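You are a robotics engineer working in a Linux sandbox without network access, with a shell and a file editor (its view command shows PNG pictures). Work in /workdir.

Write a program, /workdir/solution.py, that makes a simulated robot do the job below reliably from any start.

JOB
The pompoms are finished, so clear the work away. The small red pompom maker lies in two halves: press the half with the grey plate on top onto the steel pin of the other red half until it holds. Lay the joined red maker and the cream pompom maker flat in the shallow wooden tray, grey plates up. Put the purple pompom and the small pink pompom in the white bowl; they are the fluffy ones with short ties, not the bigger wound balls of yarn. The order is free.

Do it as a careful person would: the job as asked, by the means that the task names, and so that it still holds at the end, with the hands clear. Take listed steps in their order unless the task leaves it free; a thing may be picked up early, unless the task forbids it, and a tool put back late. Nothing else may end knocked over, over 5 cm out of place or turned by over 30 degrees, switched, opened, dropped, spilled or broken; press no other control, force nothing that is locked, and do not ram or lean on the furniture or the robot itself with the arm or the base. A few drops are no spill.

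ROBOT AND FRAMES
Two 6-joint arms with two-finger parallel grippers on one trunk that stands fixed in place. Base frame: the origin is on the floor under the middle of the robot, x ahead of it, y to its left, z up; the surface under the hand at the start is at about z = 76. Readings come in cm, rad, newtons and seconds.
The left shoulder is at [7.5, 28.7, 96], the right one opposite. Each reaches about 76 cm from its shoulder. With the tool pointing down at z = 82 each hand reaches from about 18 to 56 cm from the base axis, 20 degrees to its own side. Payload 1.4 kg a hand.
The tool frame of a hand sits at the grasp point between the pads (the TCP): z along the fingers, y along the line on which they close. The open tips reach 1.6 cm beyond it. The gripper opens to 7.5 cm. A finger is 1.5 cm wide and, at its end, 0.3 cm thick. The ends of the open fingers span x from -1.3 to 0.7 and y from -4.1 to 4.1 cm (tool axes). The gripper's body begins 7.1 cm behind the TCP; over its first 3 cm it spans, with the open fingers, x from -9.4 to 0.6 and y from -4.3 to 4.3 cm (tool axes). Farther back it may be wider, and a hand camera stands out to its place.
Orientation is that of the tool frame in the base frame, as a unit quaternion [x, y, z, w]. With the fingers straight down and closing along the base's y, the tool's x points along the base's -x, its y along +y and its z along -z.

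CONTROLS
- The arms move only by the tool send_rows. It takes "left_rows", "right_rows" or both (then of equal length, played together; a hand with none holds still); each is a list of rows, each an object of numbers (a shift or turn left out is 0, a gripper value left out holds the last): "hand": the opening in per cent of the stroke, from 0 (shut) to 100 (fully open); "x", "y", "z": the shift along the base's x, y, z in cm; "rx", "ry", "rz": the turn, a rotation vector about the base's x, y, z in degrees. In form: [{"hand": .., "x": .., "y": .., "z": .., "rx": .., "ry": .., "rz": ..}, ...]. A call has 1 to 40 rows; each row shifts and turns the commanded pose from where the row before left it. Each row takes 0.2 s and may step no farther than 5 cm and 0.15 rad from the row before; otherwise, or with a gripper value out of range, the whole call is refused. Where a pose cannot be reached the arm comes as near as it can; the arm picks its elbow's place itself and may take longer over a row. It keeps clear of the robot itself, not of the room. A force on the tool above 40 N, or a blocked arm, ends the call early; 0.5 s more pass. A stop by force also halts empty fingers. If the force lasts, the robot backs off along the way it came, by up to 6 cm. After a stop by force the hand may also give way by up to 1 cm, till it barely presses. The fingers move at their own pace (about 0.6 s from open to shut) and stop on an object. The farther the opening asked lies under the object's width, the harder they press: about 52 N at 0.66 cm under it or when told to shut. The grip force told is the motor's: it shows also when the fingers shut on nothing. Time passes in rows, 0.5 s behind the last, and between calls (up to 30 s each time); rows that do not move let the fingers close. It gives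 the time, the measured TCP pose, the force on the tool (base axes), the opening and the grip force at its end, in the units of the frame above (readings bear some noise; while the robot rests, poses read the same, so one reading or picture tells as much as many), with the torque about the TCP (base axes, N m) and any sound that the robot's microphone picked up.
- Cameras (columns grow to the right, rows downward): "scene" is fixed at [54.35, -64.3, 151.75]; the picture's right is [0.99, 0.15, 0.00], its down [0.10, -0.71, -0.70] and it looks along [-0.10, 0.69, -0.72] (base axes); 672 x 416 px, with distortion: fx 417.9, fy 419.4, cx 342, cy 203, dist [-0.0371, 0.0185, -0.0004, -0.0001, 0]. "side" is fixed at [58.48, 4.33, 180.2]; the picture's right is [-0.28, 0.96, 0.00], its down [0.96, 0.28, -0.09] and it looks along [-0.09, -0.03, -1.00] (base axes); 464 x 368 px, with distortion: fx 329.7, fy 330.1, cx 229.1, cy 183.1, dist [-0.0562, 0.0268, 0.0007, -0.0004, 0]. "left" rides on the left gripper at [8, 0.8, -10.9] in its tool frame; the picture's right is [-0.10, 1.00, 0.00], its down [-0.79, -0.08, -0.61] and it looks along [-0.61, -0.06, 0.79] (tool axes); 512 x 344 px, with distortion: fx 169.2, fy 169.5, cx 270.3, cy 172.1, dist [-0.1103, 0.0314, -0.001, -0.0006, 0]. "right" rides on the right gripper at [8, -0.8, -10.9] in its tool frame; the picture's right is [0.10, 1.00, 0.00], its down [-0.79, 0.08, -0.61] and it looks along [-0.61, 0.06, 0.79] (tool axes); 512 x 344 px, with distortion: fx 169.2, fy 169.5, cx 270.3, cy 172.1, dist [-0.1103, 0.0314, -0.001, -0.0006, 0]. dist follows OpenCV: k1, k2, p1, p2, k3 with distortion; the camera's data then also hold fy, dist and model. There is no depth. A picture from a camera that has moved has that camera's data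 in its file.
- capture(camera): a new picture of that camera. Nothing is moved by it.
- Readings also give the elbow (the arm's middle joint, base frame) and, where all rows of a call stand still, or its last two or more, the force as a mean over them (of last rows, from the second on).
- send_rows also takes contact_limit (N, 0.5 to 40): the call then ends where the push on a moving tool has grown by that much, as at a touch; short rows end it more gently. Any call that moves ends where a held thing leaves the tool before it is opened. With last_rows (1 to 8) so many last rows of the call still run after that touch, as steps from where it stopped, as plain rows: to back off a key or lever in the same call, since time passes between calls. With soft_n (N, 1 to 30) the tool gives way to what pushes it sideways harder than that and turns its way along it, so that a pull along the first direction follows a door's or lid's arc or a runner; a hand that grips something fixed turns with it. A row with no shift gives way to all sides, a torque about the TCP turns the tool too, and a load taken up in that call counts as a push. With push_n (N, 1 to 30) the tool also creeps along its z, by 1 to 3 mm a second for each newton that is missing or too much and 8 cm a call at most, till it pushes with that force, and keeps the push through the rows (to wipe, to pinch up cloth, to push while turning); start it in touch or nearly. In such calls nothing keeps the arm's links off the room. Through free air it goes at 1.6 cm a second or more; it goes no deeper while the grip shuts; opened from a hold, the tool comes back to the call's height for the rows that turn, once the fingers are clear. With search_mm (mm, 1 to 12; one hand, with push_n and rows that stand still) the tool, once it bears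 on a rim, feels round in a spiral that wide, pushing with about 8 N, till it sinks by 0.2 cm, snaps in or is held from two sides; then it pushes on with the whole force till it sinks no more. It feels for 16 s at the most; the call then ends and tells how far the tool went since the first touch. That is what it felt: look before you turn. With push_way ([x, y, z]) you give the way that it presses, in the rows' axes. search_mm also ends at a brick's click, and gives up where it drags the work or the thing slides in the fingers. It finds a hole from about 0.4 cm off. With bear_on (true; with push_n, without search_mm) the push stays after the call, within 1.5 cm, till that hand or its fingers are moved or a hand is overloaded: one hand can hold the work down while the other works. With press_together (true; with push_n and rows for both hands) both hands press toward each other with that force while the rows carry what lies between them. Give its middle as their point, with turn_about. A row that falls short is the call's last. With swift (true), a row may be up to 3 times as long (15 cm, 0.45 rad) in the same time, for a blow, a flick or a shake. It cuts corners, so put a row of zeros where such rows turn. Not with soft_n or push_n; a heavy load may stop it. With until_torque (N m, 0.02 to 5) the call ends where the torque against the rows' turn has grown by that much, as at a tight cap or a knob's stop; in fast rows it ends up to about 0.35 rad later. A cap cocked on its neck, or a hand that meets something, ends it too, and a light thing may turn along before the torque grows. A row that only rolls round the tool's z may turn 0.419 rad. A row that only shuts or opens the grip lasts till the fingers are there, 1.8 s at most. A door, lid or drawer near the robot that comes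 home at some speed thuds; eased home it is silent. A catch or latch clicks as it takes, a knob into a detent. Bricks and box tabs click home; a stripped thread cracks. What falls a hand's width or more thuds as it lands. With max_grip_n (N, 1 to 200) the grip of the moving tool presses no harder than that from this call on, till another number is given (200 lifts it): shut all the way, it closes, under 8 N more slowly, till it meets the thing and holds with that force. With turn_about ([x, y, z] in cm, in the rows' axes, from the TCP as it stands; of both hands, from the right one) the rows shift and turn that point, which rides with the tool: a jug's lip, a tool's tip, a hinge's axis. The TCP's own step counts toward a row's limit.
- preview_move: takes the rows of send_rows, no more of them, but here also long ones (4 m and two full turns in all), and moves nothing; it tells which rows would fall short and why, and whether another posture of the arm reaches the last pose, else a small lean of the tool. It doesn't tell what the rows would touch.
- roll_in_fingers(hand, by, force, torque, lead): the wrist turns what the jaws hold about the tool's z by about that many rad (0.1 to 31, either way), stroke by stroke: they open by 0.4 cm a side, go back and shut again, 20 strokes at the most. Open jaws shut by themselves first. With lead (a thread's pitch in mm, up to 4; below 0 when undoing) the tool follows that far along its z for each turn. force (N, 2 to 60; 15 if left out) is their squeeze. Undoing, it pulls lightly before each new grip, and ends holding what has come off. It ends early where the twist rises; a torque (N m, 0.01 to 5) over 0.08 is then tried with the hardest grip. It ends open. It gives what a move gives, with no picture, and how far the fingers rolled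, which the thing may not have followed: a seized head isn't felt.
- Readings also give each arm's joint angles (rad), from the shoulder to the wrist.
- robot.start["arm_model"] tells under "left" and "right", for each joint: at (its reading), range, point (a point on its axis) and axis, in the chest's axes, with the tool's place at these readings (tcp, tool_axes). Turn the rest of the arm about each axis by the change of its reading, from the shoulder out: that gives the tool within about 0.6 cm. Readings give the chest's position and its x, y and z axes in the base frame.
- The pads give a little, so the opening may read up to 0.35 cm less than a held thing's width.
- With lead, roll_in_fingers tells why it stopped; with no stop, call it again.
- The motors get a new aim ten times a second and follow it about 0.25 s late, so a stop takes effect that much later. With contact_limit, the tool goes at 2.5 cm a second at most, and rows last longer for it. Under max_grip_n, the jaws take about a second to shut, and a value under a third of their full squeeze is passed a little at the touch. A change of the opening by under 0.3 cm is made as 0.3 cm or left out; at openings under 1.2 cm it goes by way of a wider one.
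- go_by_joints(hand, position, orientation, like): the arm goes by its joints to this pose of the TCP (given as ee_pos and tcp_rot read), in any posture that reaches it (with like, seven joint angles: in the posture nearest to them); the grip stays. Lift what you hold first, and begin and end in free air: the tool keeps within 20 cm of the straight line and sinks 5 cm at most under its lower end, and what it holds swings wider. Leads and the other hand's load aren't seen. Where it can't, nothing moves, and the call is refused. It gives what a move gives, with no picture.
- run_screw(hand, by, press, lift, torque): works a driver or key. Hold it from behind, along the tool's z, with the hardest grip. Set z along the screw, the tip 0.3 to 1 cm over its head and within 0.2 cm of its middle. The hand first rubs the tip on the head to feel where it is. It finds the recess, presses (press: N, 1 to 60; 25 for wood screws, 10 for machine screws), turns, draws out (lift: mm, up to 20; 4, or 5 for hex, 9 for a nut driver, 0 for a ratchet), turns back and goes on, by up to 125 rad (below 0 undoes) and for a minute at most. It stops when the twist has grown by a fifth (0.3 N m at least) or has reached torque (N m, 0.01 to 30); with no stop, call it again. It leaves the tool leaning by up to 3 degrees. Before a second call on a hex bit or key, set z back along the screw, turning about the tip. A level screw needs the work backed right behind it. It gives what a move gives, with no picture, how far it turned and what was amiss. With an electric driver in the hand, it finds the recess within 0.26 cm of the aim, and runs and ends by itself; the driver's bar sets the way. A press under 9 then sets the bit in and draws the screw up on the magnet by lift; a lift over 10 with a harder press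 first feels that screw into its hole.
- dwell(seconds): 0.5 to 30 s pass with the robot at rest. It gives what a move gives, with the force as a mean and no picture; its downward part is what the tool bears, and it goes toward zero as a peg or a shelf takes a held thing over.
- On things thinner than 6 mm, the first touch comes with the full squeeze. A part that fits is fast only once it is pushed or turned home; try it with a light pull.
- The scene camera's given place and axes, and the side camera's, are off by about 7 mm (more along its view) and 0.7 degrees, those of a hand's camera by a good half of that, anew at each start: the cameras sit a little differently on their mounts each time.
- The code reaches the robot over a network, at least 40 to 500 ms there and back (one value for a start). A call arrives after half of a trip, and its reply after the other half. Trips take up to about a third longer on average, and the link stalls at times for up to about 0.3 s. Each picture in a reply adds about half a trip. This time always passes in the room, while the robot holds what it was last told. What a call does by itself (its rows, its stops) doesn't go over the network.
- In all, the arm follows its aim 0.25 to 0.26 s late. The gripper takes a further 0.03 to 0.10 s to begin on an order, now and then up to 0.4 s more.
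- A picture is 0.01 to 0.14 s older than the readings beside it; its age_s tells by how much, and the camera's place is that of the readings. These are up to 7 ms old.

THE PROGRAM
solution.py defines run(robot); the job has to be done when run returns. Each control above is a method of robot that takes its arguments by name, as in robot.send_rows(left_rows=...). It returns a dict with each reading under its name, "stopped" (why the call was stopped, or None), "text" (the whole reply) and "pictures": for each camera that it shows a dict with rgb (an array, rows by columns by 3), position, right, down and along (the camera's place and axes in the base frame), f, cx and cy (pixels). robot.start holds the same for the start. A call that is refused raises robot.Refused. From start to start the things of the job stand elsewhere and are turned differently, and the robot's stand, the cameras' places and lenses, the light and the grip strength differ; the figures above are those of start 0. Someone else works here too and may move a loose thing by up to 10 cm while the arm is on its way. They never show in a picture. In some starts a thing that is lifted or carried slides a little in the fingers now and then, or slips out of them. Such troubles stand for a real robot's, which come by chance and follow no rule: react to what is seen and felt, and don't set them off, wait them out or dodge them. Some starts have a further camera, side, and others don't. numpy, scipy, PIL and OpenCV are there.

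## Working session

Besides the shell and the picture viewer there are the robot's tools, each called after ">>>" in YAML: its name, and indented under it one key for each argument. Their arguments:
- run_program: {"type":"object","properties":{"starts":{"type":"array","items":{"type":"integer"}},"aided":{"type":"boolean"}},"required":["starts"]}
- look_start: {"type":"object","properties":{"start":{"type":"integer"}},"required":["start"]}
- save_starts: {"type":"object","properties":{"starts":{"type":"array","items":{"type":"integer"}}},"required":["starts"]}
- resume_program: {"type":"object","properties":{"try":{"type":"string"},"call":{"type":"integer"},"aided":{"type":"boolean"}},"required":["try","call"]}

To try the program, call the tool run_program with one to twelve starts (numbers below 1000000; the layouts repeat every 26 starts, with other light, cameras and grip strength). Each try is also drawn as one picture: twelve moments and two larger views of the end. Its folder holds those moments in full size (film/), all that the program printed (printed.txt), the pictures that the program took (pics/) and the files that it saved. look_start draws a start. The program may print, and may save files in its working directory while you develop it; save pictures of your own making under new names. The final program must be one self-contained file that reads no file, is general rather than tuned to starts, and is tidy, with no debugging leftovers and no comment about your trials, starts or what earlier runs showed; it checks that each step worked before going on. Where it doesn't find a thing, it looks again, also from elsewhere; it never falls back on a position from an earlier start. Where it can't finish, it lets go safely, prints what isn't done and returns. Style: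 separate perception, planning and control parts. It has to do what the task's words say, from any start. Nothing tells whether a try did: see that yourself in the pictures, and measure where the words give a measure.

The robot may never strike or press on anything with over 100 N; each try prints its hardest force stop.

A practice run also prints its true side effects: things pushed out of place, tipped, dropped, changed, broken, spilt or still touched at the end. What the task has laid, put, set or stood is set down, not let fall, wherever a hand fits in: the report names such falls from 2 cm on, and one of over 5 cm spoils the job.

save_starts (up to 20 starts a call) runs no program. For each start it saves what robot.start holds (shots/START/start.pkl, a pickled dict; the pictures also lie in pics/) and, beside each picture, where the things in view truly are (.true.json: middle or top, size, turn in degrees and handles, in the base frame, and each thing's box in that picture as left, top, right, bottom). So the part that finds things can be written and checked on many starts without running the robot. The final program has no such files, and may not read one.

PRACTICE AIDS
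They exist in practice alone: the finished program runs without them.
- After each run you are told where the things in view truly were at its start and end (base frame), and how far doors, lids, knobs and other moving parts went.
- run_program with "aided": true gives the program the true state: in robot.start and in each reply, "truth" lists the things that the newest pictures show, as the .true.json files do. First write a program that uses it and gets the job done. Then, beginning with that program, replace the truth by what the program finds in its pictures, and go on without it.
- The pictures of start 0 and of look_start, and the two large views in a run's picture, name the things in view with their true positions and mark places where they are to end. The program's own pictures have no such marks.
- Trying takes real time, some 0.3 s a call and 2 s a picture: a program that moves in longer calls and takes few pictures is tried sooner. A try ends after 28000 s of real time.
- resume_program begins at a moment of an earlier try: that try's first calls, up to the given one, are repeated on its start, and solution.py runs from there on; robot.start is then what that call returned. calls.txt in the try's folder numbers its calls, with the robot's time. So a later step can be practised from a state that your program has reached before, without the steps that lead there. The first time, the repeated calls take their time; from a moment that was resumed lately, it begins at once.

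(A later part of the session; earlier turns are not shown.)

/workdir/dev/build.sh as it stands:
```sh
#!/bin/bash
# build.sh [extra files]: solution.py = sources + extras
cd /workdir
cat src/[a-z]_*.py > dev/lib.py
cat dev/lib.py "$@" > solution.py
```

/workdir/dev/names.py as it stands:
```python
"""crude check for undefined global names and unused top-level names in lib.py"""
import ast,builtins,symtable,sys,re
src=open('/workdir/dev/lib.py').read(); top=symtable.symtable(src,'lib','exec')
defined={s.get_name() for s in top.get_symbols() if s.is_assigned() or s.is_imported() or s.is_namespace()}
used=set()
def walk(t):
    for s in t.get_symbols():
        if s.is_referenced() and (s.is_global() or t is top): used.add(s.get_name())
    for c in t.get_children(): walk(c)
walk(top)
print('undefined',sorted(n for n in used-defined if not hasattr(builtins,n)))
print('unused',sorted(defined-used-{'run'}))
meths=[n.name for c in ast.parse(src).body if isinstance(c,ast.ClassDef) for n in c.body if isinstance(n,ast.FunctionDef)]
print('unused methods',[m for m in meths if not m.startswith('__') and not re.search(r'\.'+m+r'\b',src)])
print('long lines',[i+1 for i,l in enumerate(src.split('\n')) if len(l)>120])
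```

```bash
cd /workdir && cat src/d_planning.py
```

```text
# ======================================================================================================== planning
# A world maps each kind of thing to its pose. A hold is the pose of the tool in the frame of the thing it grips.

HOVER = 8.0
DETOUR_COST = 3.0
TRUNK_FRONT, TRUNK_TOP = 16.3, 86.8
AZIMUTHS = np.radians(np.arange(0, 360, 15))
LOOKOUTS = [np.array([x, y, TABLE_Z]) for y in (-26.0, 0.0, 26.0) for x in (36.0, 56.0)]
LEANS = np.radians([0, -15, 10, 20, 28, 35, 41, 46, 50, 53, 56])


def tool_rotation(azimuth, lean):
    """Fingers that close level and lean from straight down toward the azimuth, with the camera behind them."""
    return rotation(azimuth * UP) @ rotation([0, -lean, 0]) @ np.diag([-1.0, 1.0, -1.0])


def stack(poses):
    return np.array([pose.rot for pose in poses]), np.array([pose.pos for pose in poses])


class Reach:
    """Which tool poses an arm can take: it turns on its base, bends in one plane, and swings and rolls its wrist.

    The tool is truly tilted a few degrees from its readings, mostly in that plane; skews holds what was seen of it.
    """
    JOINTS = [0, 1, 3, 4, 5, 6]

    def __init__(self, start, side):
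        model = start["arm_model"][side]
        chest = Pose(np.array(start["chest axes"], float).T, np.array(start["chest position"], float))
        tool = chest @ Pose(np.array(model["tool_axes"], float).T, np.array(model["tcp"], float))
        base, shoulder, elbow, pitch, swing, _ = chest(model["point"])[self.JOINTS]
        axes = np.array(model["axis"], float)[self.JOINTS] @ chest.rot.T
        wrist = swing + axes[4] * (axes[4] @ (pitch - swing))
        self.base = base * [1, 1, 0]
        self.shoulder = np.array([length((shoulder - base)[:2]), shoulder[2]])
        self.links = length(np.diff([shoulder, elbow, pitch, wrist], axis=0))
        self.wrist = tool.inverse()(wrist)
        level = np.cross(UP, wrist - base)
        senses = np.sign((axes * [UP, level, level, level, np.cross(level, wrist - pitch), tool.normal]).sum(axis=1))
        leeway = (np.array(model["range"]).T - model["at"])[:, self.JOINTS]
        self.limits = self._angles(*stack([tool]))[0] + np.sort(senses * leeway, axis=0)
        self.skews = []

    def level_axes(self, point):
        """The direction from the arm's base out to this point, or to each of these, and the one to its left."""
        outward = (point - self.base) * [1, 1, 0] / self.distance(point)[..., None]
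        return np.stack([outward, np.cross(UP, outward)], axis=-2)

    def skew(self, point):
        """The turn that is to be expected, at this point or at these, from the tool's reading to its true pose."""
        expected = np.sum(self.skews, axis=0) / (len(self.skews) + np.array([0.6, 0.15]))
        return Rotation.from_rotvec(expected @ self.level_axes(point)).as_matrix()

    def _angles(self, rots, places):
        upper, fore, last = self.links
        wrist = places + rots @ self.wrist - self.base
        bearing = heading(wrist)
        outward = np.c_[np.cos(bearing), np.sin(bearing), np.zeros(len(bearing))]
        fingers = rots[:, :, 2]
        dip = np.arctan2(-fingers[:, 2], (fingers * outward).sum(axis=1))
        swing = np.arcsin(np.clip((fingers * np.cross(outward, UP)).sum(axis=1), -1, 1))
        across = np.einsum("ni,nij->nj", -np.sin(dip)[:, None] * outward - np.cos(dip)[:, None] * UP, rots)
        span = np.c_[length(wrist[:, :2]) - last * np.cos(dip), wrist[:, 2] + last * np.sin(dip)] - self.shoulder
        bend = np.arccos(np.clip((length(span) ** 2 - upper ** 2 - fore ** 2) / (2 * upper * fore), -1, 1))
        upper_dip = -heading(span) - np.arctan2(fore * np.sin(bend), upper + fore * np.cos(bend))
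        angles = np.c_[bearing, upper_dip, bend, dip - upper_dip - bend, swing, -heading(across)]
        return angles, upper + fore - length(span)

    def slack(self, rots, places):
        """About how far each pose is from the end of the arm's reach; below zero beyond it."""
        angles, stretch = self._angles(self.skew(places).transpose(0, 2, 1) @ rots, places)
        return np.minimum(stretch, 15 * np.minimum(angles - self.limits[0], self.limits[1] - angles).min(axis=1))

    def confine(self, aim):
        """Draw a commanded pose back from the stop of the wrist and from the arm's full stretch."""
        for _ in range(3):
            (angles,), (stretch,) = self._angles(*stack([aim]))
            overbent = max(angles[3] - self.limits[1, 3] + 0.03, 0.0)
            aim = aim.turned(rotation(-overbent * self.level_axes(aim.pos)[1]))
            aim = aim.shifted(min(stretch - 0.6, 0.0) * along(angles[0]))
        return aim

    def distance(self, point):
        return length((point - self.base)[..., :2])

    def sag(self, point):
        """About how far the hand stays under its aim out there."""
        return 0.05 * max(self.distance(point) - 35.0, 0.0)

    def stiffness(self, point):
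        """How many times harder than at middle reach the hand presses there for the same lag."""
        return max((36.0 / self.distance(point)) ** 2, 1.0)

    def pose(self, radius, bearing, z, lean):
        return Pose(tool_rotation(bearing, lean), self.base + radius * along(bearing) + z * UP)


def gap(kind, pose, points):
    """How far the points are from a thing, which counts as solid down to the table; below zero inside it."""
    local = (points - pose.pos) @ pose.rot
    flat, above = local[..., :2], local[..., 2] - kind.height
    if kind.form == "pompom":
        return np.hypot(length(flat), np.maximum(local[..., 2] - kind.grip_height, 0)) - 0.8 * kind.radius
    if kind is TRAY:
        aside = np.maximum((np.abs(flat) - TRAY_OUTER).max(axis=-1), (TRAY_INNER - np.abs(flat)).min(axis=-1))
    elif kind is BOWL:
        inside = np.interp(local[..., 2], BOWL_INSIDE[:, 1], BOWL_INSIDE[:, 0])
        aside = np.maximum(length(flat) - kind.radius, 0.85 * (inside - length(flat)))
    else:
        bar = length(np.maximum(np.abs(flat) - [kind.half_length - 0.8, 0], 0)) - 0.8
        aside = np.minimum(length(flat) - kind.radius, bar)
    return np.where((aside > 0) & (above > 0), np.hypot(aside, above), np.maximum(aside, above))


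def clearance(rots, places, points, obstacles):
    """For each pose, the least gap between its points and the obstacles or the robot's own trunk."""
    spread = points @ rots.transpose(0, 2, 1) + places[:, None]
    trunk = np.maximum(spread[..., 0] - TRUNK_FRONT, spread[..., 2] - TRUNK_TOP)
    return np.min([trunk] + [gap(kind, pose, spread) for kind, pose in obstacles.items()], axis=(0, 2))


def height_over_table(rots, places, points):
    return (rots[:, 2] @ points.T).min(axis=1) + places[:, 2] - TABLE_Z


def hand_points(opening):
    """Points on the hand, and in the space that its fingers' ends sweep as they shut."""
    depths, least, thickness = np.array(FINGER_SECTIONS[::-1]).T
    fingers = [[x, side * (opening / 2 + np.interp(z, depths, thickness)), z]
               for z in np.linspace(depths[0], depths[-1], 8) for side in (1, -1)
               for x in np.linspace(np.interp(z, depths, least), FINGER_EDGE, 3)]
    swept = [[x, y, z] for z, far_edge, _ in FINGER_SECTIONS[:4] for x in (far_edge, FINGER_EDGE)
             for y in np.linspace(-0.4, 0.4, 7) * opening]
    palm = [[x, y, -5.5] for x in (-9.4, -4.3, FINGER_EDGE) for y in (-2.0, 2.0)]
    return np.vstack([fingers, swept, palm, camera_points()])


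def camera_points():
    box = np.array(list(itertools.product((-1.2, 1.2), (-2.0, 0.0, 2.0), (-1.2, 1.2)))) + CAMERA_BOX
    return np.vstack([box, CAMERA_BOX * [0.5, 1, 1]])


def body_points(kind):
    if kind.form == "pompom":
        return lathe([(0.5 * kind.radius, 0.0), (kind.radius, kind.grip_height)], count=8)
    ends = [(side * kind.half_length * share, y) for side in (1, -1) for share in (0.75, 1.0) for y in (-0.7, 0.7)]
    return np.vstack([circle(kind.radius, 0.0, count=12), prism(ends, 0.0)])


def loose_opening(kind):
    """An opening that is just clear of the thing."""
    return min(FULL_OPENING, 2 * kind.radius + (0.3 if kind.form == "pompom" else 1.2))


def shortage(value, wanted):
    return np.maximum(wanted - value, 0) ** 2


def posture_costs(reach, tools, opening, obstacles, lean_weight=3.0):
    """What speaks against each of these tool poses: little reach to spare, a strong lean, things close by."""
    rots, places = stack(tools)
    slack = np.minimum(reach.slack(rots, places), reach.slack(rots, places + HOVER * UP) + 0.8)
    room = height_over_table(rots, places, camera_points()) - 0.3
    usable = (slack > 0.6) & (room > 0.3)
    room[usable] = np.minimum(room[usable], clearance(rots[usable], places[usable], hand_points(opening), obstacles))
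    lean = np.arccos(np.clip(-rots[:, 2, 2], -1, 1))
    costs = (lean_weight * lean ** 2 + shortage(slack, 3.5) / 2 + 6 * shortage(slack, 2.0)
             + 2 * shortage(room, 1.8) + 6 * shortage(room, 0.8) + 30 * (room < 0.1))
    return np.where(usable & (room > -0.5), costs, np.inf)


def pressing_costs(reach, tools, opening, obstacles):
    """A straight push and a steady hand need upright fingers and an arm that is not stretched far."""
    stretch = shortage(42.0, reach.distance(stack(tools)[1]))
    return posture_costs(reach, tools, opening, obstacles, lean_weight=80.0) + 0.4 * stretch


def make_hold(kind, azimuth, lean, shortfall=0.0):
    rot = tool_rotation(azimuth, lean)
    tip_z, tip_x, _ = FINGER_SECTIONS[0]
    depth = kind.grip_depth - shortfall
    place = kind.middle + 0.4 * shortfall * UP - rot @ [-0.44 * depth, 0, tip_z - depth]
    lowest = min((place + rot @ [x, 0, tip_z])[2] for x in (tip_x, FINGER_EDGE))
    return Pose(rot, place + max(0.15 - lowest, 0) * UP)


def possible_holds(kind):
    """Pairs of a hold and its cost. A maker is taken by its ring, clear of its hinges; a far pompom by the tips."""
    if kind.form == "pompom":
        return [(make_hold(kind, azimuth, lean, shortfall), 2.5 * shortfall ** 2)
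                for azimuth in AZIMUTHS for lean in LEANS for shortfall in (0.0, 0.5, 1.0)]
    return [(make_hold(kind, end + askew, lean), 6 * askew ** 2)
            for end in (0, np.pi) for askew in np.radians(np.arange(-40, 41, 10)) for lean in LEANS
            if abs(askew) < 0.45 + 0.5 * lean]


@dataclass
class Berths:
    """Poses in which a thing may be put down, each with a cost. The host is what it is put in or on, if anything."""
    host: Kind
    poses: list
    costs: np.ndarray


def free_berths(world, kind, host, poses, costs, wanted, least):
    room = clearance(*stack(poses), body_points(kind), without(world, kind))
    costs = costs + 2 * shortage(room, wanted)
    keep = np.flatnonzero(room > least)
    return Berths(host, [poses[index] for index in keep], costs[keep])


def tray_berths(world, kind):
    """Places toward either end of the tray, which leaves the other end for the other maker."""
    spots = [(side * x, y) for side in (1, -1) for x in (4.0, 5.0, 6.0, 7.0) for y in (-3.0, -1.5, 0.0, 1.5, 3.0)]
    poses = [world[TRAY] @ Pose.flat(x, y, TRAY_FLOOR, yaw) for x, y in spots for yaw in AZIMUTHS]
    costs = np.repeat([0.3 * (abs(x) - 6) ** 2 + 0.05 * y ** 2 for x, y in spots], len(AZIMUTHS))
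    return free_berths(world, kind, TRAY, poses, costs, wanted=2.2, least=0.7)


def rest_height(world, kind, point):
    """How high a pompom's foot comes to rest over this point of the bowl, on the bowl or on the other pompom."""
    bowl, size = world[BOWL], kind.grip_height
    radii = np.linspace(0, BOWL_INSIDE[-1, 0], 30)
    aside = np.abs(radii - length((point - bowl.pos)[:2]))
    floor = np.interp(radii, *BOWL_INSIDE.T)
    heights = [bowl.pos[2] + (floor + np.sqrt(np.maximum(size ** 2 - aside ** 2, 0)))[aside < size].max()]
    for other, pose in without(world, kind).items():
        between, touching = length((point - pose.pos)[:2]), size + other.grip_height
        if other.form == "pompom" and between < touching:
            heights.append(pose(other.middle)[2] + np.sqrt(touching ** 2 - between ** 2))
    return max(heights) - size


def bowl_berths(world, kind):
    """Places low in the bowl, somewhat off its middle so that both pompoms lie side by side."""
    poses, costs = [], []
    for radius, angle in itertools.product((2.2, 3.2), AZIMUTHS[::2]):
        point = world[BOWL].pos + radius * along(angle)
        height = rest_height(world, kind, point)
        for spare in (0.0, 0.6, 1.2):
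            poses.append(Pose.flat(*point[:2], height + spare))
            costs.append(1.5 * (height - world[BOWL].pos[2]) + 2.5 * spare)
    return Berths(BOWL, poses, np.array(costs))


def pin_berths(world):
    """The plate half seated on the pin half, in line with it."""
    return Berths(PIN_HALF, [world[PIN_HALF] @ Pose.flat(0, 0, JOINED_LIFT, yaw) for yaw in (0, np.pi)], np.zeros(2))


def table_berths(world, kind, taker, bareness):
    """Free places on the table from which the taker's arm can easily take the thing."""
    spots = [np.array([x, y, TABLE_Z]) for x in range(30, 49, 3) for y in range(-21, 22, 3)]
    poses, costs = [], []
    for spot in spots:
        if TRAY in world and (np.abs(world[TRAY].inverse()(spot)[:2]) < TRAY_OUTER).all():
            continue
        for askew in np.radians([0] if kind.form == "pompom" else [-40, -20, 0, 20, 40, 140, 160, 180, 200, 220]):
            poses.append(Pose.flat(*spot, heading(spot - taker.base) + askew))
            costs.append(0.03 * (taker.distance(spot) - 39) ** 2 + 0.04 * length(spot - world[kind].pos)
                         + np.sin(askew) ** 2 + 15 * (1 - bareness(spot)))
    return free_berths(world, kind, None, poses, np.array(costs), wanted=4.5, least=2.0)


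@dataclass
class Placement:
    cost: float
    berth: Pose = None
    tool: Pose = None


def plan_placement(reach, world, kind, hold, berths, near=None):
    """The best berth and tool pose for a thing held so. A maker keeps its lean; a pompom may be turned any way."""
    if not berths.poses:
        return Placement(np.inf)
    if kind.form == "pompom":
        middle = hold.inverse()(kind.middle)
        rots = [tool_rotation(azimuth, lean) for azimuth in AZIMUTHS for lean in LEANS]
        tools = [Pose(rot, berth(kind.middle) - rot @ middle) for berth in berths.poses for rot in rots]
    else:
        tools = [berth @ hold for berth in berths.poses]
    each = len(tools) // len(berths.poses)
    if berths.host is PIN_HALF:
        costs = pressing_costs(reach, tools, loose_opening(kind), without(world, kind, PIN_HALF))
    else:
        costs = posture_costs(reach, tools, loose_opening(kind), without(world, kind))
    costs += np.repeat(berths.costs, each) + change_costs(tools, near)
    best = costs.argmin()
    if costs[best] == np.inf:
        return Placement(np.inf)
    return Placement(costs[best], berths.poses[best // each], tools[best])


def differences(tools, other):
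    """By what angle each tool pose is turned from the other one, and how far it is shifted."""
    rots, places = stack(tools)
    return np.arccos(np.clip(((rots * other.rot).sum(axis=(1, 2)) - 1) / 2, -1, 1)), length((places - other.pos)[:, :2])


def change_costs(tools, near, shunned=()):
    """A slight preference for staying near the tool's present pose, and a strong one against grasps that failed."""
    costs = np.zeros(len(tools))
    if near is not None:
        turn, shift = differences(tools, near)
        costs += 1.5 * turn + 0.1 * shift
    for grasp in shunned:
        turn, shift = differences(tools, grasp)
        costs += 4.0 * np.exp(-(turn / 0.25) ** 2) * (shift < 3.0)
    return costs


def sight_costs(tools, point, obstacles):
    """What speaks against these tool poses if something is in the way of the camera's last look at the point."""
    rots, places = stack(tools)
    eyes = (places + rots @ CAMERA_BOX + 4.0 * UP)[:, None]
    lines = eyes + np.linspace(0.1, 0.8, 10)[:, None] * (point - eyes)
    return 3.0 * sum(gap(kind, pose, lines).min(axis=1) < 0 for kind, pose in obstacles.items())


@dataclass
class Transfer:
    """Which arm takes a thing by which hold, and the berth that it can then put it in."""
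    cost: float
    side: str = None
    hold: Pose = None
    berth: Pose = None


def plan_transfer(reaches, world, kind, berths, near, shunned):
    """The best hold with which one arm can both take the thing and put it in one of the berths."""
    holds, hold_costs = zip(*possible_holds(kind))
    tools = [world[kind] @ hold for hold in holds]
    obstacles = without(world, kind)
    hold_costs += change_costs(tools, near, shunned) + sight_costs(tools, world[kind](kind.middle), obstacles)
    best = Transfer(np.inf)
    for side, reach in reaches.items():
        costs = posture_costs(reach, tools, FULL_OPENING, obstacles) + hold_costs
        for index in np.argsort(costs)[:1 if kind.form == "pompom" else None]:
            if costs[index] >= best.cost:
                break
            placement = plan_placement(reach, world, kind, holds[index], berths)
            if costs[index] + placement.cost < best.cost:
                best = Transfer(costs[index] + placement.cost, side, holds[index], placement.berth)
    return best


@dataclass
class Errand:
    """A thing to move: to its goal, or, given a taker, to a place on the table that suits the taker's arm."""
    kind: Kind
    taker: Reach = None
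    bareness: object = None

    def berths(self, world):
        if self.taker:
            return table_berths(world, self.kind, self.taker, self.bareness)
        if self.kind is PLATE_HALF:
            return pin_berths(world)
        return (tray_berths if HOMES[self.kind] is TRAY else bowl_berths)(world, self.kind)

    def plan(self, reaches, world, shunned=(), near=None):
        others = without(world, PIN_HALF) if self.kind is PLATE_HALF and is_stacked(world) else world
        return plan_transfer(reaches, others, self.kind, self.berths(world), near, shunned)


class Press:
    """The errand to press on the red maker's plate with the fingertips."""
    kind = RED_MAKER

    def plan(self, reaches, world, shunned=(), near=None):
        rots = [tool_rotation(azimuth, lean) for azimuth in AZIMUTHS for lean in LEANS]
        holds = [Pose(rot, self.kind.height * UP - FINGER_SECTIONS[0][0] * rot[:, 2]) for rot in rots]
        tools = [world[self.kind] @ hold for hold in holds]
        best = Transfer(np.inf)
        for side, reach in reaches.items():
            costs = pressing_costs(reach, tools, FULL_OPENING, without(world, self.kind))
            costs += change_costs(tools, near, shunned)
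            if costs.min() < best.cost:
                best = Transfer(costs.min(), side, holds[costs.argmin()])
        return best


def choose_errand(reaches, world, kind, bareness, shunned):
    """Take the thing straight to its goal, or first bring it or the pin half nearer; None if neither can be done."""
    direct = Errand(kind)
    best, least = direct, direct.plan(reaches, world, shunned).cost
    for moved, taker in itertools.product([kind, PIN_HALF] if kind is PLATE_HALF else [kind], reaches.values()):
        if least < DETOUR_COST:
            break
        detour = Errand(moved, taker, bareness)
        first = detour.plan(reaches, world, shunned)
        if DETOUR_COST + first.cost < least:
            cost = DETOUR_COST + first.cost + min(direct.plan(reaches, {**world, moved: first.berth}).cost, 100.0)
            if cost < least:
                best, least = detour, cost
    return best if np.isfinite(least) else None


def choose_onward(reaches, side, world, kind, hold, bareness):
    """For a thing already held: straight to its home, or to the table in reach of the arm nearest to that."""
    direct = Errand(kind)
    if plan_placement(reaches[side], world, kind, hold, direct.berths(world)).cost < 2 * DETOUR_COST:
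        return direct
    return Errand(kind, min(reaches.values(), key=lambda reach: reach.distance(world[HOMES[kind]].pos)), bareness)


def plan_look(reaches, world, point):
    """The arm and the pose, well above all things, from which a hand's camera shows this point best."""
    options = []
    for side, reach in reaches.items():
        bearing, distance = heading(point - reach.base), reach.distance(point)
        radii = np.repeat(np.minimum(max(distance, 28.0), [90.0, 66.0, 60.0, 54.0, 48.0, 40.0]), len(LEANS))
        tools = [reach.pose(radius, bearing, TABLE_Z + 15, lean) for radius, lean in zip(radii, itertools.cycle(LEANS))]
        costs = posture_costs(reach, tools, FULL_OPENING, world) + 0.15 * (distance - radii) + 0.01 * distance
        options.append((costs.min(), side, tools[costs.argmin()]))
    return min(options, key=lambda option: option[0])[1:]


def swing_path(reach, start, goal):
    """Poses from start to goal that swing about the arm's base and never turn the wrist through its stop."""
    polar, leans = [], []
    for pose in (start, goal):
        bearing = heading(pose.pos - reach.base)
        azimuth = bearing + wrap(heading(pose.rot[:, 1]) - np.pi / 2 - bearing)
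        polar.append(np.array([reach.distance(pose.pos), bearing, pose.pos[2], azimuth]))
        leans.append(rotation(-azimuth * UP) @ pose.rot)
    change, tip = polar[1] - polar[0], rotation_vector(leans[1] @ leans[0].T)
    count = 2 + int(max(length(goal.pos - start.pos) / 2.0, abs(change[3]) / 0.09, length(tip) / 0.09))
    path = []
    for share in np.linspace(0, 1, count):
        radius, bearing, z, azimuth = polar[0] + share * change
        path.append(Pose(rotation(azimuth * UP) @ rotation(share * tip) @ leans[0],
                         reach.base + radius * along(bearing) + z * UP))
    return path


def plan_route(reach, start, goal, points, obstacles, margin):
    """The swing from start to goal, raised no more than it takes to keep the points clear of table and things."""
    path = swing_path(reach, start, goal)
    rots, places = stack(path)
    lifts = np.maximum(margin - height_over_table(rots, places, points), 0)
    for _ in range(30):
        lifts += 0.5 * (clearance(rots, places + lifts[:, None] * UP, points, obstacles) < margin)
    steps_apart = np.abs(np.subtract.outer(np.arange(len(path)), np.arange(len(path))))
    lifts = (lifts - np.maximum(steps_apart - 2, 0)).max(axis=1)
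    route = [pose.shifted((lift + reach.sag(pose.pos)) * UP) for pose, lift in zip(path + [goal], [*lifts, 0.0])]
    return route[:1] + route
```

```bash
cd /workdir && cat src/e_control.py && cat dev/trace.py
```

```text
# ========================================================================================================= control

EMPTY_OPENING = 0.3


class Setback(Exception):
    """A step has not worked out, so the job has to look again and try anew."""


class OutOfReach(Setback):
    """The arm has not got as far as it was told to."""


def steps_between(start, goal, stride):
    shift, turn = goal.pos - start.pos, rotation_vector(goal.rot @ start.rot.T)
    count = 1 + int(max(length(shift) / stride, length(turn) / 0.13))
    return [start.turned(rotation(turn * step / count)).shifted(shift * step / count) for step in range(1, count + 1)]


def row_between(start, goal):
    step = np.r_[goal.pos - start.pos, np.degrees(rotation_vector(goal.rot @ start.rot.T))]
    return dict(zip(("x", "y", "z", "rx", "ry", "rz"), step.tolist()))


class Arm:
    """One arm. Its joints are soft, so it is steered by its readings; its camera shows how far these are tilted.

    The aim is the commanded pose as the robot has it. Pose and command are turned by the skew that the camera shows.
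    """

    def __init__(self, robot, side):
        self.robot, self.side = robot, side
        self.reach = Reach(robot.start, side)
        self.reading = robot.start
        self.skew = np.eye(3)
        self.aim = self.pose
        picture = robot.start["pictures"].get(side) or self.picture()
        self.mount = find_mount(picture, self.pose, self.opening)
        self.wood = View(picture, self.pose @ self.mount, self.pose, self.opening).wood
        self.rest = self.reach.pose(24.0, 0.75 * np.sign(self.reach.base[1]), TABLE_Z + 22, 0.3)
        self.load, self.hold = None, None
        self.heard_snap = False

    @property
    def pose(self):
        rot = Rotation.from_quat(self.reading[f"{self.side}_tcp_rot"]).as_matrix()
        return Pose(self.skew @ rot, np.array(self.reading[f"{self.side}_ee_pos"], float))

    @property
    def command(self):
        return self.aim.turned(self.skew)

    @property
    def lag(self):
        return self.pose.pos - self.aim.pos

    @property
    def push(self):
        """How hard the hand presses down, as the lag that this would take at middle reach."""
        return (self.lag[2] - 0.6 * self.reach.sag(self.pose.pos)) * self.reach.stiffness(self.pose.pos)

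    @property
    def opening(self):
        return self.reading[f"{self.side}_grip_width"]

    @property
    def force(self):
        return np.array(self.reading[f"{self.side}_contact_force"], float)

    @property
    def load_pose(self):
        return self.pose @ self.hold.inverse()

    @property
    def forward(self):
        """The level direction in which the camera looks."""
        return np.cross(self.pose.rot[:, 1], UP)

    def grips(self, kind):
        """Whether the shut fingers stand as far apart as this thing keeps them."""
        return abs(self.opening - 2 * kind.radius) < 0.6 if kind.form == "maker" else self.opening > EMPTY_OPENING

    def picture(self):
        return self.robot.capture(camera=self.side)["pictures"][self.side]

    def look(self):
        """A picture from the hand. Past the plate half too little shows to tell the tilt better than it is known."""
        doubt = 0.01 if self.load is PLATE_HALF else 0.025 if self.reach.skews else 0.05
        return View(self.picture(), self.pose @ self.mount, self.pose, self.opening, self.wood, doubt)

    def level(self, turn):
        """Take the tool to be turned so much from where it was thought to be."""
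        self.skew = turn @ self.skew
        self.reach.skews.append(self.reach.level_axes(self.pose.pos) @ rotation_vector(self.skew))

    def send(self, rows, **options):
        try:
            self.reading = self.robot.send_rows(**{f"{self.side}_rows": rows}, **options)
        except self.robot.Refused as refusal:
            raise Setback(f"a move of the {self.side} arm was refused: {refusal}") from refusal
        self.heard_snap |= "snap" in self.reading["text"]
        if self.reading["stopped"]:
            self.aim = self.pose.turned(self.skew.T)
            raise Setback(f"the {self.side} arm was stopped: {self.reading['stopped']}")
        if "out of reach" in self.reading["text"]:
            self.aim_anew()
            raise OutOfReach(f"the {self.side} arm has fallen short")

    def aim_anew(self):
        """After a call has ended early, the commanded pose may not be known. Set it to where the hand is."""
        self.aim = self.pose.turned(self.skew.T)
        position, orientation, joints = (self.reading[f"{self.side}_{name}"]
                                         for name in ("ee_pos", "tcp_rot", "joint angles"))
        with suppress(self.robot.Refused):
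            self.reading = self.robot.go_by_joints(hand=self.side, position=position, orientation=orientation,
                                                   like=joints)

    def follow(self, poses, stride):
        aims = [self.aim]
        for pose in poses:
            aims += steps_between(aims[-1], self.reach.confine(pose.turned(self.skew.T)), stride)
        for first in range(0, len(aims) - 1, 40):
            part = aims[first:first + 41]
            self.send([row_between(*pair) for pair in zip(part, part[1:])])
            self.aim = part[-1]

    def nudge(self, shift, turn=(0.0, 0.0, 0.0)):
        self.follow([self.command.turned(rotation(turn)).shifted(shift)], stride=1.2)

    def relax(self):
        """Bring the command to where the hand is, so that it no longer presses on anything."""
        self.follow([self.pose], stride=1.2)

    def miss(self, target):
        return target.pos - self.pose.pos, rotation_vector(target.rot @ self.pose.rot.T)

    def approach(self, target, tolerance=0.25, leeway=0.35):
        """Go to a pose close by in short steps, till the readings agree with it; in height, within the leeway."""
        for _ in range(9 + int(length(target.pos - self.pose.pos))):
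            shift, turn = self.miss(target)
            shift[2] *= abs(shift[2]) > leeway
            if length(shift) < tolerance and length(turn) < 0.02:
                break
            self.nudge(shift * min(0.85, 2.0 / length(shift)), 0.8 * turn)
            if self.push > 2.3 or self.lag[2] < -4.5 or length(self.lag[:2]) > 3.0:
                self.relax()
                raise Setback(f"the {self.side} arm does not follow")

    def rise(self, height):
        goal = self.pose.pos[2] + height
        for _ in range(3):
            if self.pose.pos[2] < goal - 0.3 and self.lag[2] > -3.0:
                self.nudge((goal - self.pose.pos[2] + max(self.lag[2] + 0.6, 0.0)) * UP)

    def lower(self, target, step=0.3):
        """Sink to the target in short steps that hold the course; tell whether something bore the hand before that."""
        for _ in range(20 + int(2 * length(target.pos - self.pose.pos) / step)):
            shift, turn = self.miss(target)
            if shift[2] > -0.05:
                return False
            if self.push > 1.6:
                break
            steering = 0.5 * (self.push < 0.9)
            down = np.clip(-shift[2], 0.15, step) + 0.4 * max(-self.lag[2], 0.0)
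            self.nudge(np.r_[steering * shift[:2].clip(-0.4, 0.4), -down], steering * turn)
        return True

    def press_down(self, most):
        """Press harder step by step, on the spot, till something snaps or slides or the force is reached; ease off."""
        spot = self.pose
        with suppress(Setback):
            while not self.heard_snap and length(self.force) < most and self.push < 12:
                shift, turn = self.miss(spot)
                if length(shift[:2]) > 0.7 or shift[2] > 1.8:
                    break
                self.nudge(np.r_[0.7 * shift[:2], -0.5 / self.reach.stiffness(spot.pos)], 0.7 * turn)
        self.relax()

    def travel(self, goal, world):
        """Swing over to the goal, clear of all things but no higher than that takes, and let the arm settle."""
        self.skew = self.reach.skew(goal.pos)
        points = hand_points(self.opening)
        if self.load:
            points = np.vstack([points, self.hold.inverse()(body_points(self.load))])
        route = plan_route(self.reach, self.pose, goal, points, without(world, self.load), 2.3 if self.load else 4.0)
        self.follow(route + 5 * route[-1:], stride=2.2)

    def park(self, world):
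        if apart(self.pose, self.rest) > 4:
            self.travel(self.rest, world)
            shift, turn = self.miss(self.command)
            if length(shift) > 1.0 or length(turn) > 0.04:
                self.aim_anew()

    def open(self, width=FULL_OPENING):
        self.load, self.hold = None, None
        if self.opening < width - 0.2:
            self.send([{"hand": 100 * width / FULL_OPENING}], max_grip_n=200)

    def shut(self, force):
        self.send([{"hand": 0}, {"x": 0.0}, {"x": 0.0}], max_grip_n=force)


# ---------------------------------------------------------------- dev tracing
import pickle, time, traceback, sys
np.set_printoptions(precision=2, suppress=True, linewidth=200)
LOG = []; TRUTH = {}; CALLS = [0]; TRACE = open('trace.txt', 'w')
def say(*a): print(*a, file=TRACE, flush=True)
def _truth(r):
    for t in r.get('truth') or []:
        n = t['name']; k = None
        if n == 'pompom maker' and t['size'][0] < 8: k = 'pin'
        elif n == 'pompom maker half' and t['size'][0] < 8: k = 'half'
        elif n == 'pompom maker half' and t['size'][0] < 10.5: k = 'cream'
        elif n == 'wooden tray' and 'centre' in t: k = 'tray'
        elif n == 'bowl': k = 'bowl'
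        elif n == 'pompom':
            c = np.array(t['corners']); k = 'purple' if np.linalg.norm(c[0] - c[2]) > 5.4 else 'pink'
        if k: TRUTH[k] = t
KEY = {PIN_HALF: 'pin', PLATE_HALF: 'half', RED_MAKER: 'pin', CREAM_MAKER: 'cream', TRAY: 'tray', BOWL: 'bowl', PURPLE_POMPOM: 'purple', PINK_POMPOM: 'pink'}
SHORT = {**KEY, RED_MAKER: 'red'}
def _tp(kind):
    t = TRUTH.get(KEY[kind])
    return np.array(t.get('centre', t.get('top'))) if t else None
def _te(kind, pose):
    t = _tp(kind)
    return '' if t is None else f'err {(pose.pos - t)[:2].round(1)}'
class Spy:
    def __init__(s, robot): s.r = robot; s.start = robot.start; s.Refused = robot.Refused
    def capture(s, camera):
        r = s.r.capture(camera=camera); CALLS[0] += 1; TRUTH.clear() if camera != 'side' else None; _truth(r)
        LOG.append(dict(call=CALLS[0], camera=camera, picture=r['pictures'][camera], truth=dict(TRUTH))); return r
    def send_rows(s, **kw):
        r = s.r.send_rows(**kw); CALLS[0] += 1
        extra = [l for l in r['text'].split('\n') if l and not l.startswith(('left_', 'right_', 'chest', 'time_s', 'left joints', 'right joints', 'truth', 'stops so far'))]
        if extra: say(f'   #{CALLS[0]} TEXT', [e[:260] for e in extra])
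        return r
    def go_by_joints(s, **kw):
        try: r = s.r.go_by_joints(**kw)
        except Exception as e: say('   GO REFUSED', str(e)[:200]); raise
        CALLS[0] += 1; say(f'   #{CALLS[0]} GO', kw['position'], r[kw['hand'] + '_ee_pos'], r['stopped']); return r
    def __getattr__(s, n): return getattr(s.r, n)
def _wrap(owner, name, after):
    f = getattr(owner, name) if isinstance(owner, type) else owner[name]
    def g(*a, **k):
        out = f(*a, **k); after(out, *a, **k); return out
    setattr(owner, name, g) if isinstance(owner, type) else owner.__setitem__(name, g)
MOVES = open('moves.txt', 'w')
def _sent(arm, what):
    r = arm.reading; s = arm.side
    print(CALLS[0], s[0], what, 'pos', arm.pose.pos, 'lag', arm.lag, np.degrees(rotation_vector(arm.pose.rot @ arm.command.rot.T)).round(1), 'F', r[s + '_contact_force'], 'w', arm.opening, r[s + '_grip_force'], 't', r['time_s'], file=MOVES, flush=True)
def _caller():
    f = sys._getframe(3); n = []
    while f and len(n) < 2:
        if f.f_code.co_name not in ('g', 'nudge', '<lambda>'): n.append(f.f_code.co_name)
        f = f.f_back
    return '<'.join(n)
_wrap(Arm, 'follow', lambda o, arm, p, stride: _sent(arm, _caller()))
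_wrap(Arm, 'open', lambda o, arm, *a: _sent(arm, 'open'))
_wrap(Arm, 'look', lambda v, arm: LOG[-1].update(tool=(v.tool.rot, v.tool.pos), mount=(arm.mount.rot, arm.mount.pos), wood=arm.wood, doubt=v.tilt_doubt, opening=arm.opening, load=arm.load and SHORT[arm.load], hold=arm.hold and (arm.hold.rot, arm.hold.pos), world={SHORT[k]: (p.rot, p.pos) for k, p in JOB[0].world.items()}))
G = globals(); JOB = []
def _at(): return f'   #{CALLS[0]} p{len(LOG)-1}'
def _near(o, v, kind, e, *a):
    if sys._getframe(3).f_code.co_name == 'sight_neighbours': return
    say(_at(), 'see', SHORT[kind], 'NONE' if o is None else f'{o.score:.2f} s{o.seen_share:.1f} {o.pose.pos} d {(o.pose.pos - e.pos).round(1)} tilt {np.degrees(rotation_vector(o.turn))[:2].round(1)} {_te(kind, o.pose)}')
_wrap(G, 'find_near', _near)
_correct = Scene.correct
def _corr(sc, kind, pose):
    if sys._getframe(1).f_code.co_name == 'sight_neighbours' and length(pose.pos - sc.world[kind].pos) > 1.5: say(_at(), 'nb ', SHORT[kind], f'{pose.pos} d {(pose.pos - sc.world[kind].pos).round(1)} {_te(kind, pose)}')
    _correct(sc, kind, pose)
Scene.correct = _corr
def _hold(o, v, kind, h):
    if o is None or length(o.pos - h.pos) > 0.01: say(_at(), 'hold', SHORT[kind], 'NONE' if o is None else f'{o.inverse().pos} d {o.inverse().pos - h.inverse().pos} turn {np.degrees(rotation_vector(o.rot.T @ h.rot)).round(1)}')
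_wrap(G, 'find_hold', _hold)
def _beneath(m, v, pin, plate):
    rel = m.pose.inverse() @ plate; t = (_tp(PLATE_HALF) - _tp(PIN_HALF)) if 'pin' in TRUTH and 'half' in TRUTH else None
    say(_at(), f'beneath {m.score:.2f} rel {uprighting(m.pose.normal) @ m.pose.rot @ rel.pos} tilt {np.degrees(m.pose.normal[:2]).round(1)} toolz {v.tool.pos[2]:.2f} true {t} tilt {TRUTH.get("half", {}).get("tilt")}')
_wrap(G, 'find_beneath', _beneath)
def _hangs(o, view, pin, maker):
    say(_at(), 'left behind', o, 'table %.2f' % share_at(view, view.project(pin(lathe([(1.2, 1.5), (1.6, 1.5), (2.0, 1.5)]))), "red", cover(view, RED_MAKER, maker), unseen=-1), 'true', (_tp(PLATE_HALF) - _tp(PIN_HALF)) if 'pin' in TRUTH and 'half' in TRUTH else None)
_wrap(G, 'is_left_behind', _hangs)
_wrap(G, 'find_in_bowl', lambda o, v, kind, b: say(_at(), 'inbowl', SHORT[kind], o and f'{(o.pos - b.pos).round(1)} {_te(kind, o)}'))
_wrap(Scene, 'survey', lambda o, sc, pics: say(f'#{CALLS[0]} p{len(LOG)-1} SURVEY', ' '.join(f'{SHORT[k]}:' + ('MISSING' if k in o else f'{sc.world[k].pos[:2].round(1)}' + ('' if _tp(k) is None else f'e{length((sc.world[k].pos - _tp(k))[:2]):.1f}')) for k in [TRAY, BOWL] + sc.loose), {n: sc.camera_error(n)[:2].round(1).tolist() for n in pics}))
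_wrap(Scene, 'discover', lambda o, sc, v, kind: say(_at(), 'discover', SHORT[kind], o and sc.world[kind].pos))
_wrap(G, 'choose_errand', lambda o, r, w, kind, *b: say('ERRAND', SHORT[kind], o and (SHORT[o.kind], 'relay' if o.taker else 'direct')))
_wrap(G, 'choose_onward', lambda o, *a: say('ONWARD', 'relay' if o.taker else 'direct'))
_wrap(Job, 'hover_over', lambda o, job, e: say(f'   #{CALLS[0]} grasp', o[0].side, f'lean {np.degrees(np.arccos(-o[1].rot[2, 2])):.0f} az {np.degrees(heading((job.world[e.kind] @ o[1]).rot[:, 1])) - 90:.0f}'))
_wrap(Job, 'carry', lambda o, job, arm, e: say(f'   #{CALLS[0]} place {o.berth.pos} cost {o.cost:.1f} lean {np.degrees(np.arccos(-o.tool.rot[2, 2])):.0f}'))
_wrap(Job, 'thread', lambda o, job, arm: say(f'   #{CALLS[0]} threaded True {(job.world[PIN_HALF].inverse() @ arm.load_pose).pos}'))
_wrap(Job, 'check', lambda o, job, *k: say(f'   #{CALLS[0]} CHECK', [SHORT[x] for x in k], o))
_wrap(Arm, 'shut', lambda o, arm, f: say(f'   #{CALLS[0]} shut w {arm.opening} F {arm.reading[arm.side + "_grip_force"]}'))
_wrap(Arm, 'lower', lambda o, arm, t, **k: (o or length(arm.pose.pos - t.pos) > 0.35) and say(f'   #{CALLS[0]} lowered, borne {o} off {arm.pose.pos - t.pos} lag {arm.lag[2]:.1f}'))
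_wrap(Arm, 'press_down', lambda o, arm, f: say(f'   #{CALLS[0]} pressed snap={arm.heard_snap} z {arm.pose.pos[2]}'))
_wrap(Job, '__init__', lambda o, job, r: JOB.append(job))
_si = Setback.__init__
def _setback(self, *a): _si(self, *a); say(f'   #{CALLS[0]} SETBACK', *a)
Setback.__init__ = _setback
_run = run
def run(robot):
    t0 = time.process_time()
    try: _run(Spy(robot))
    except Exception: traceback.print_exc(file=sys.stdout)
    finally: pickle.dump(LOG, open('log.pkl', 'wb')); print('calls', CALLS[0], 'pictures', len(LOG), 'time', max(a.reading['time_s'] for a in JOB[0].arms.values()) if JOB else 0, 'cpu %.0f' % (time.process_time() - t0))
```

```bash
cd /workdir && dev/build.sh && python3 dev/names.py; grep -n "" runs/025_start80/trace.txt | sed -n '60,140p' | cut -c1-220
```

```text
undefined []
unused []
unused methods []
long lines []
60:#209 p30 SURVEY tray:[32.2  7.3] bowl:[ 57.4 -27.9]e0.3 cream:[47.5 -0.2] purple:[ 60.3 -10. ]e0.6 pink:[48.3  9.3]e0.7 {'scene': [0.0, 0.0], 'side': [0.3, 0.3]}
61:ERRAND cream ('cream', 'direct')
62:   #212 p31 see cream 0.64 s1.0 [47.03 -0.91 76.15] d [-0.5 -0.7  0.4] tilt [0.2 0.7] err [ 0.  -0.6]
63:   #217 p32 see cream 0.63 s1.0 [47.15  0.18 75.57] d [ 0.1  1.1 -0.6] tilt [0.3 0.2] err [0.2 0.5]
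64:   #217 grasp right lean 41 az 82
65:   #222 p33 see cream 0.56 s1.0 [47.21  0.12 75.55] d [ 0.1 -0.1 -0. ] tilt [-0.5  0. ] err [0.2 0.4]
66:   #229 lowered, borne True off [0.22 0.41 3.04] lag 2.2
67:   #231 shut w 0.0 F 39.9
68:   #231 SETBACK the fingers have missed the cream maker
69:#240 p35 SURVEY tray:[32.1  7.7] bowl:[ 57.4 -27.9]e0.3 cream:[45.8 -6.1] purple:[ 60.5 -10.1]e0.4 pink:[48.3  9.3]e0.7 {'scene': [0.0, 0.0], 'side': [0.3, 0.3]}
70:ERRAND cream ('cream', 'direct')
71:   #243 p36 see cream 0.56 s1.0 [46.08 -5.54 75.78] d [ 0.3  0.5 -0.2] tilt [1.2 0. ] err [0.1 0.3]
72:   #243 grasp right lean 20 az -258
73:   #247 p37 see cream 0.53 s1.0 [46.08 -5.72 75.73] d [-0.  -0.2 -0. ] tilt [-0.8 -0.4] err [0.1 0.1]
74:   #275 lowered, borne True off [ 0.03 -0.    0.08] lag 2.1
75:   #277 shut w 6.49 F 56.0
76:   #279 p38 hold cream [0.02 0.02 2.1 ] d [-0.16  0.06  0.04] turn [-0.3 -0.2 -0.7]
77:   #281 p39 see tray 0.79 s0.7 [32.09  7.57 75.94] d [ 0.2  0.2 -0. ] tilt [-0.5 -0. ] err [ 0.2 -0.2]
78:   #281 place [38.    6.54 76.34] cost 0.4 lean 20
79:   #298 lowered, borne True off [0.01 0.06 1.41] lag 2.1
80:   #305 p41 see tray 0.83 s0.8 [31.8   6.86 75.99] d [-0.3 -0.7  0.1] tilt [0.9 0.3] err [-0.1 -0.9]
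81:   #305 p41 see cream 0.64 s1.0 [37.97  5.6  75.8 ] d [ 0. -0. -0.] tilt [0.2 0.3] err [ 0.3 -1. ]
82:   #305 CHECK ['cream'] True
83:#308 p43 SURVEY tray:[31.8  6.9] bowl:[ 57.4 -27.9]e0.3 purple:[ 60.3 -10.1]e0.6 pink:[48.3  9.7]e0.3 {'scene': [0.0, 0.0], 'side': [0.4, 0.4]}
84:ERRAND purple ('purple', 'direct')
85:   #311 p44 see purple 0.98 s1.0 [ 60.84 -10.29  76.  ] d [ 0.5 -0.2 -0.4] tilt [-0.2 -0.3] err [-0.1 -0.1]
86:   #311 grasp right lean 35 az 15
87:   #315 p45 see purple 0.97 s1.0 [ 60.96 -10.21  75.77] d [ 0.1  0.1 -0.2] tilt [ 0.1 -0.3] err [ 0.1 -0. ]
88:   #335 shut w 1.94 F 5.4
89:   FAULT let fall: purple after 6/20 rows at [59.95, -14.08, 85.87]
90:   #341 SETBACK the right arm was stopped: the held thing left the tool
91:   #342 SETBACK the purple pompom is not in the hand
92:   #351 GO [23.91, -46.72, 98.9] [23.91, -46.74, 98.9] None
93:#353 p49 SURVEY tray:[31.8  6.9] bowl:[ 57.4 -27.9]e0.3 purple:[ 59.8 -13.8]e0.2 pink:[48.3  9.7]e0.3 {'scene': [0.0, 0.0], 'side': [0.4, 0.4]}
94:ERRAND purple ('purple', 'direct')
95:   #356 p50 see purple 0.97 s1.0 [ 59.92 -13.54  76.04] d [0.1 0.2 0. ] tilt [ 0.4 -0.1] err [-0.1  0.1]
96:   #356 grasp right lean 35 az -15
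97:   #359 p51 see purple 0.96 s1.0 [ 60.02 -13.56  75.88] d [ 0.1 -0.  -0.2] tilt [-0.3 -0.3] err [0. 0.]
98:   #382 shut w 1.96 F 5.5
99:   #387 p53 see bowl 0.92 s0.8 [ 57.75 -28.14  75.46] d [-0.2  0.2  0.1] tilt [0.5 0.2] err [0.4 0.1]
100:   #387 place [ 59.95 -28.14  77.47] cost 7.2 lean 28
101:   #396 lowered, borne False off [-0.13 -0.07 -0.39] lag 0.6
102:   #408 p54 see bowl 0.97 s0.8 [ 57.85 -28.22  75.38] d [ 0.1 -0.1 -0.1] tilt [ 0.5 -0.4] err [ 0.4 -0. ]
103:   #408 p54 nb  purple [ 58.7  -27.91  76.81] d [-1.4  0.3 -0.7] err [ 0.1 -0. ]
104:   #408 p54 inbowl purple [1.2 0.3 1.5] err [ 0.4 -0. ]
105:   #408 CHECK ['purple'] True
106:#411 p56 SURVEY tray:[31.8  6.9] bowl:[ 57.8 -28.2]e0.4 pink:[48.3  9.7]e0.3 {'scene': [0.0, 0.0], 'side': [0.4, 0.5]}
107:ERRAND pink ('pink', 'direct')
108:   FAULT believed elsewhere: pink [-5.7 -3.   0. ]
109:   #414 p57 see pink 0.58 s1.0 [48.21  9.53 76.47] d [5.6 2.8 0.2] tilt [-0.   0.2] err [-0.1 -0.5]
110:   #416 p58 see pink 0.70 s1.0 [48.23  9.6  76.51] d [0.  0.1 0. ] tilt [ 0.  -0.1] err [-0.1 -0.4]
111:   #416 grasp right lean 41 az 0
112:   #420 p59 see pink 0.55 s1.0 [48.02  9.54 76.37] d [-0.2 -0.1 -0.1] tilt [-0.1 -0.1] err [-0.3 -0.5]
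113:   #440 shut w 0.84 F 9.4
114:   #445 p61 see bowl 0.91 s0.8 [ 57.7  -28.09  75.51] d [-0.1  0.1  0.1] tilt [ 0.1 -0.5] err [0.3 0.1]
115:   #445 place [ 54.93 -29.69  78.95] cost 6.9 lean 20
116:   #466 p62 see bowl 0.96 s0.8 [ 57.83 -27.99  75.41] d [ 0.1  0.1 -0.1] tilt [ 0.6 -0.3] 
117:   #466 p62 inbowl pink [-2.3 -0.7  1.5] err [1.5 0.7]
118:   #466 CHECK ['pink'] True
119:#469 p64 SURVEY tray:[31.5  5.4] bowl:[ 57.8 -28. ] {'scene': [0.0, 0.0], 'side': [0.4, 0.5]}
120:   #471 p65 see tray 0.80 s0.8 [30.36  4.57 76.03] d [-1.2 -0.8  0. ] tilt [ 0.7 -0. ] err [-0.1 -1. ]
121:   #471 p65 see red 0.80 s1.0 [24.77  6.64 76.21] d [0.3 0.1 0. ] tilt [0.5 0.1] err [-0.2 -1.3]
122:   #471 p65 see cream 0.60 s1.0 [36.51  2.87 75.78] d [ 0.2  0.4 -0.1] tilt [-0.   0.8] err [ 0.2 -1.2]
123:   #471 CHECK ['red', 'cream'] True
124:   #474 p66 see bowl 0.96 s0.8 [ 57.88 -28.    75.37] d [ 0. -0. -0.] tilt [ 0.4 -0.2] err [0.5 0.2]
125:   #474 p66 inbowl purple [2.1 0.9 1.5] err [0.9 0.4]
126:   #474 p66 inbowl pink [-2.3 -0.8  1.5] err [1.5 0.6]
127:   #474 CHECK ['purple', 'pink'] True
```

```bash
cd /workdir && sed -n '/^class Scene/,$p' src/c_perception.py
```

```text
class Scene:
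    """What is known of the things. A hand's close look counts first, and shows how far off the fixed cameras are."""

    def __init__(self, bases):
        self.bases = np.array(bases)
        self.things = [PLATE_HALF, PIN_HALF, CREAM_MAKER, PURPLE_POMPOM, PINK_POMPOM]
        self.joined = False
        self.world = {}
        self.stowed = {}
        self.seen_only_by = {}
        self.camera_errors = defaultdict(lambda: [np.zeros(3)])
        self.doubted = []
        self.bareness = None

    @property
    def loose(self):
        return [kind for kind in self.things if kind not in self.stowed]

    def contents(self, home):
        return [kind for kind in self.stowed if HOMES[kind] is home]

    def place(self, kind, pose):
        """Note a thing's pose; what lies in it goes along."""
        if kind in self.world and kind.half_length:
            pose = Pose.flat(*pose.pos, self.world[kind].yaw + wrap(pose.yaw - self.world[kind].yaw, np.pi))
        self.world[kind] = pose
        self.world.update({thing: pose @ self.stowed[thing] for thing in self.contents(kind)})

    def merge_halves(self, pose, joined):
        """The halves have become the red maker, though they may as yet only lie on each other."""
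        self.joined = joined
        for half in (PLATE_HALF, PIN_HALF):
            self.things.remove(half)
            self.world.pop(half, None)
            self.seen_only_by.pop(half, None)
        self.things.insert(0, RED_MAKER)
        self.world[RED_MAKER] = pose

    def part_halves(self, pose):
        """The red maker has turned out to be the plate half alone."""
        self.things[:1] = [PLATE_HALF, PIN_HALF]
        self.world.pop(RED_MAKER, None)
        self.seen_only_by.pop(RED_MAKER, None)
        self.world[PLATE_HALF] = pose

    def doubt(self, kind):
        self.doubted.append((kind, self.world[kind]))

    def credit(self, kind, pose):
        """How far to believe a sighting: less out of reach, far from the last one, or where a close look failed."""
        if kind.form == "maker" and any(apart(pose, self.world[thing]) < 3 for thing in self.contents(TRAY)):
            return 0.0
        distance = length((pose.pos - self.bases)[:, :2]).min()
        moved = apart(pose, self.world[kind]) if kind in self.world else 0.0
        doubts = sum(other is kind and apart(pose, place) < 5 for other, place in self.doubted)
        return ramp(distance, 84, 74) * (1.0 if moved < 18 else 0.7) * 0.8 ** doubts

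    def camera_error(self, name):
        return np.median(self.camera_errors[name], axis=0)

    def survey(self, pictures):
        """Take in the fixed cameras' pictures, and give the things that they do not show."""
        views = {name: View(picture, camera_pose(picture).shifted(self.camera_error(name)))
                 for name, picture in pictures.items()}
        self.bareness = bareness(views.values())
        missing = []
        for kind in [TRAY, BOWL] + self.loose:
            name, pose = most_likely(views, kind, partial(self.credit, kind), LEAST_SCORE)
            if name is None:
                missing.append(kind)
            elif kind in self.seen_only_by or self.has_moved(kind, pose, 2.0):
                self.place(kind, Pose.flat(*pose.pos[:2], TABLE_Z, pose.yaw))
                self.seen_only_by[kind] = name
        return missing

    def has_moved(self, kind, pose, distance):
        """Whether this pose is not the one that is known. What was last known to be in the air has fallen."""
        if kind not in self.world or apart(pose, self.world[kind]) > distance or self.world[kind].pos[2] > TABLE_Z + 2:
            return True
        return kind.half_length > 0 and abs(wrap(pose.yaw - self.world[kind].yaw, np.pi)) > 0.2

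    def discover(self, view, kind):
        """Look for a thing anywhere in a hand's picture, and tell whether it shows."""
        _, pose = most_likely({"hand": view}, kind, partial(self.credit, kind), kind.least_score)
        if pose is not None:
            self.place(kind, Pose.flat(*pose.pos[:2], TABLE_Z, pose.yaw))
        return pose is not None

    def correct(self, kind, pose):
        """Note a close look's pose, and shift by its news what only the same fixed camera has shown."""
        name = self.seen_only_by.pop(kind, None)
        if name and apart(pose, self.world[kind]) < 7:
            before = self.camera_error(name)
            self.camera_errors[name].append(before + (pose.pos - self.world[kind].pos) * [1, 1, 0])
            for other in [other for other, camera in self.seen_only_by.items() if camera == name]:
                self.place(other, self.world[other].shifted(self.camera_error(name) - before))
        self.place(kind, pose)

    def sight(self, view, kind, hidden_by=()):
        inside = [hull for thing in self.contents(kind) for hull in cover(view, thing, self.world[thing])]
        return find_near(view, kind, self.world[kind], [*hidden_by, *inside])

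    def sight_neighbours(self, view, known, hidden_by):
        """Correct the places of the things round the hand, other than those known, where it has a good view of them."""
        for kind, pose in without(self.world, *known, *self.stowed).items():
            steep = view.camera.pos[2] - TABLE_Z - kind.height > 0.25 * apart(view.camera, pose)
            if steep and apart(pose, view.tool) < 17 + max(kind.radius, kind.half_length):
                wide = kind in self.seen_only_by and kind is not TRAY
                sighting = self.sight(view, kind, hidden_by) if wide else refind(view, kind, pose, hidden_by)
                if sighting and sighting.score > 0.6 and sighting.seen_share > 0.65 and apart(sighting.pose, pose) < 12:
                    self.correct(kind, sighting.pose)

    def seems_home(self, kind):
        if kind not in HOMES:
            return False
        local = self.world[HOMES[kind]].inverse()(self.world[kind].pos)[:2]
        return (np.abs(local) < TRAY_INNER - 2).all() if HOMES[kind] is TRAY else length(local) < BOWL.radius

    def take_stock(self, view, kind):
        """Note whether the thing lies in its home as it should. The view has just shown that home and is level."""
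        home = self.world[HOMES[kind]]
        self.stowed.pop(kind, None)
        self.seen_only_by.pop(kind, None)
        if kind.form == "pompom":
            pose, flat = find_in_bowl(view, kind, home), True
        else:
            sighting = find_near(view, kind, self.world.get(kind, home))
            pose = sighting and sighting.pose
            flat = sighting and length(rotation_vector(sighting.turn)) < 0.14 and pose.pos[2] < home.pos[2] + 1.6
        if pose and is_half_only(kind, pose, home.pos[2] + TRAY_FLOOR):
            self.part_halves(pose.shifted(JOINED_LIFT * UP))
        elif pose:
            self.place(kind, pose)
            if flat and self.seems_home(kind):
                self.stowed[kind] = home.inverse() @ self.world[kind]
```

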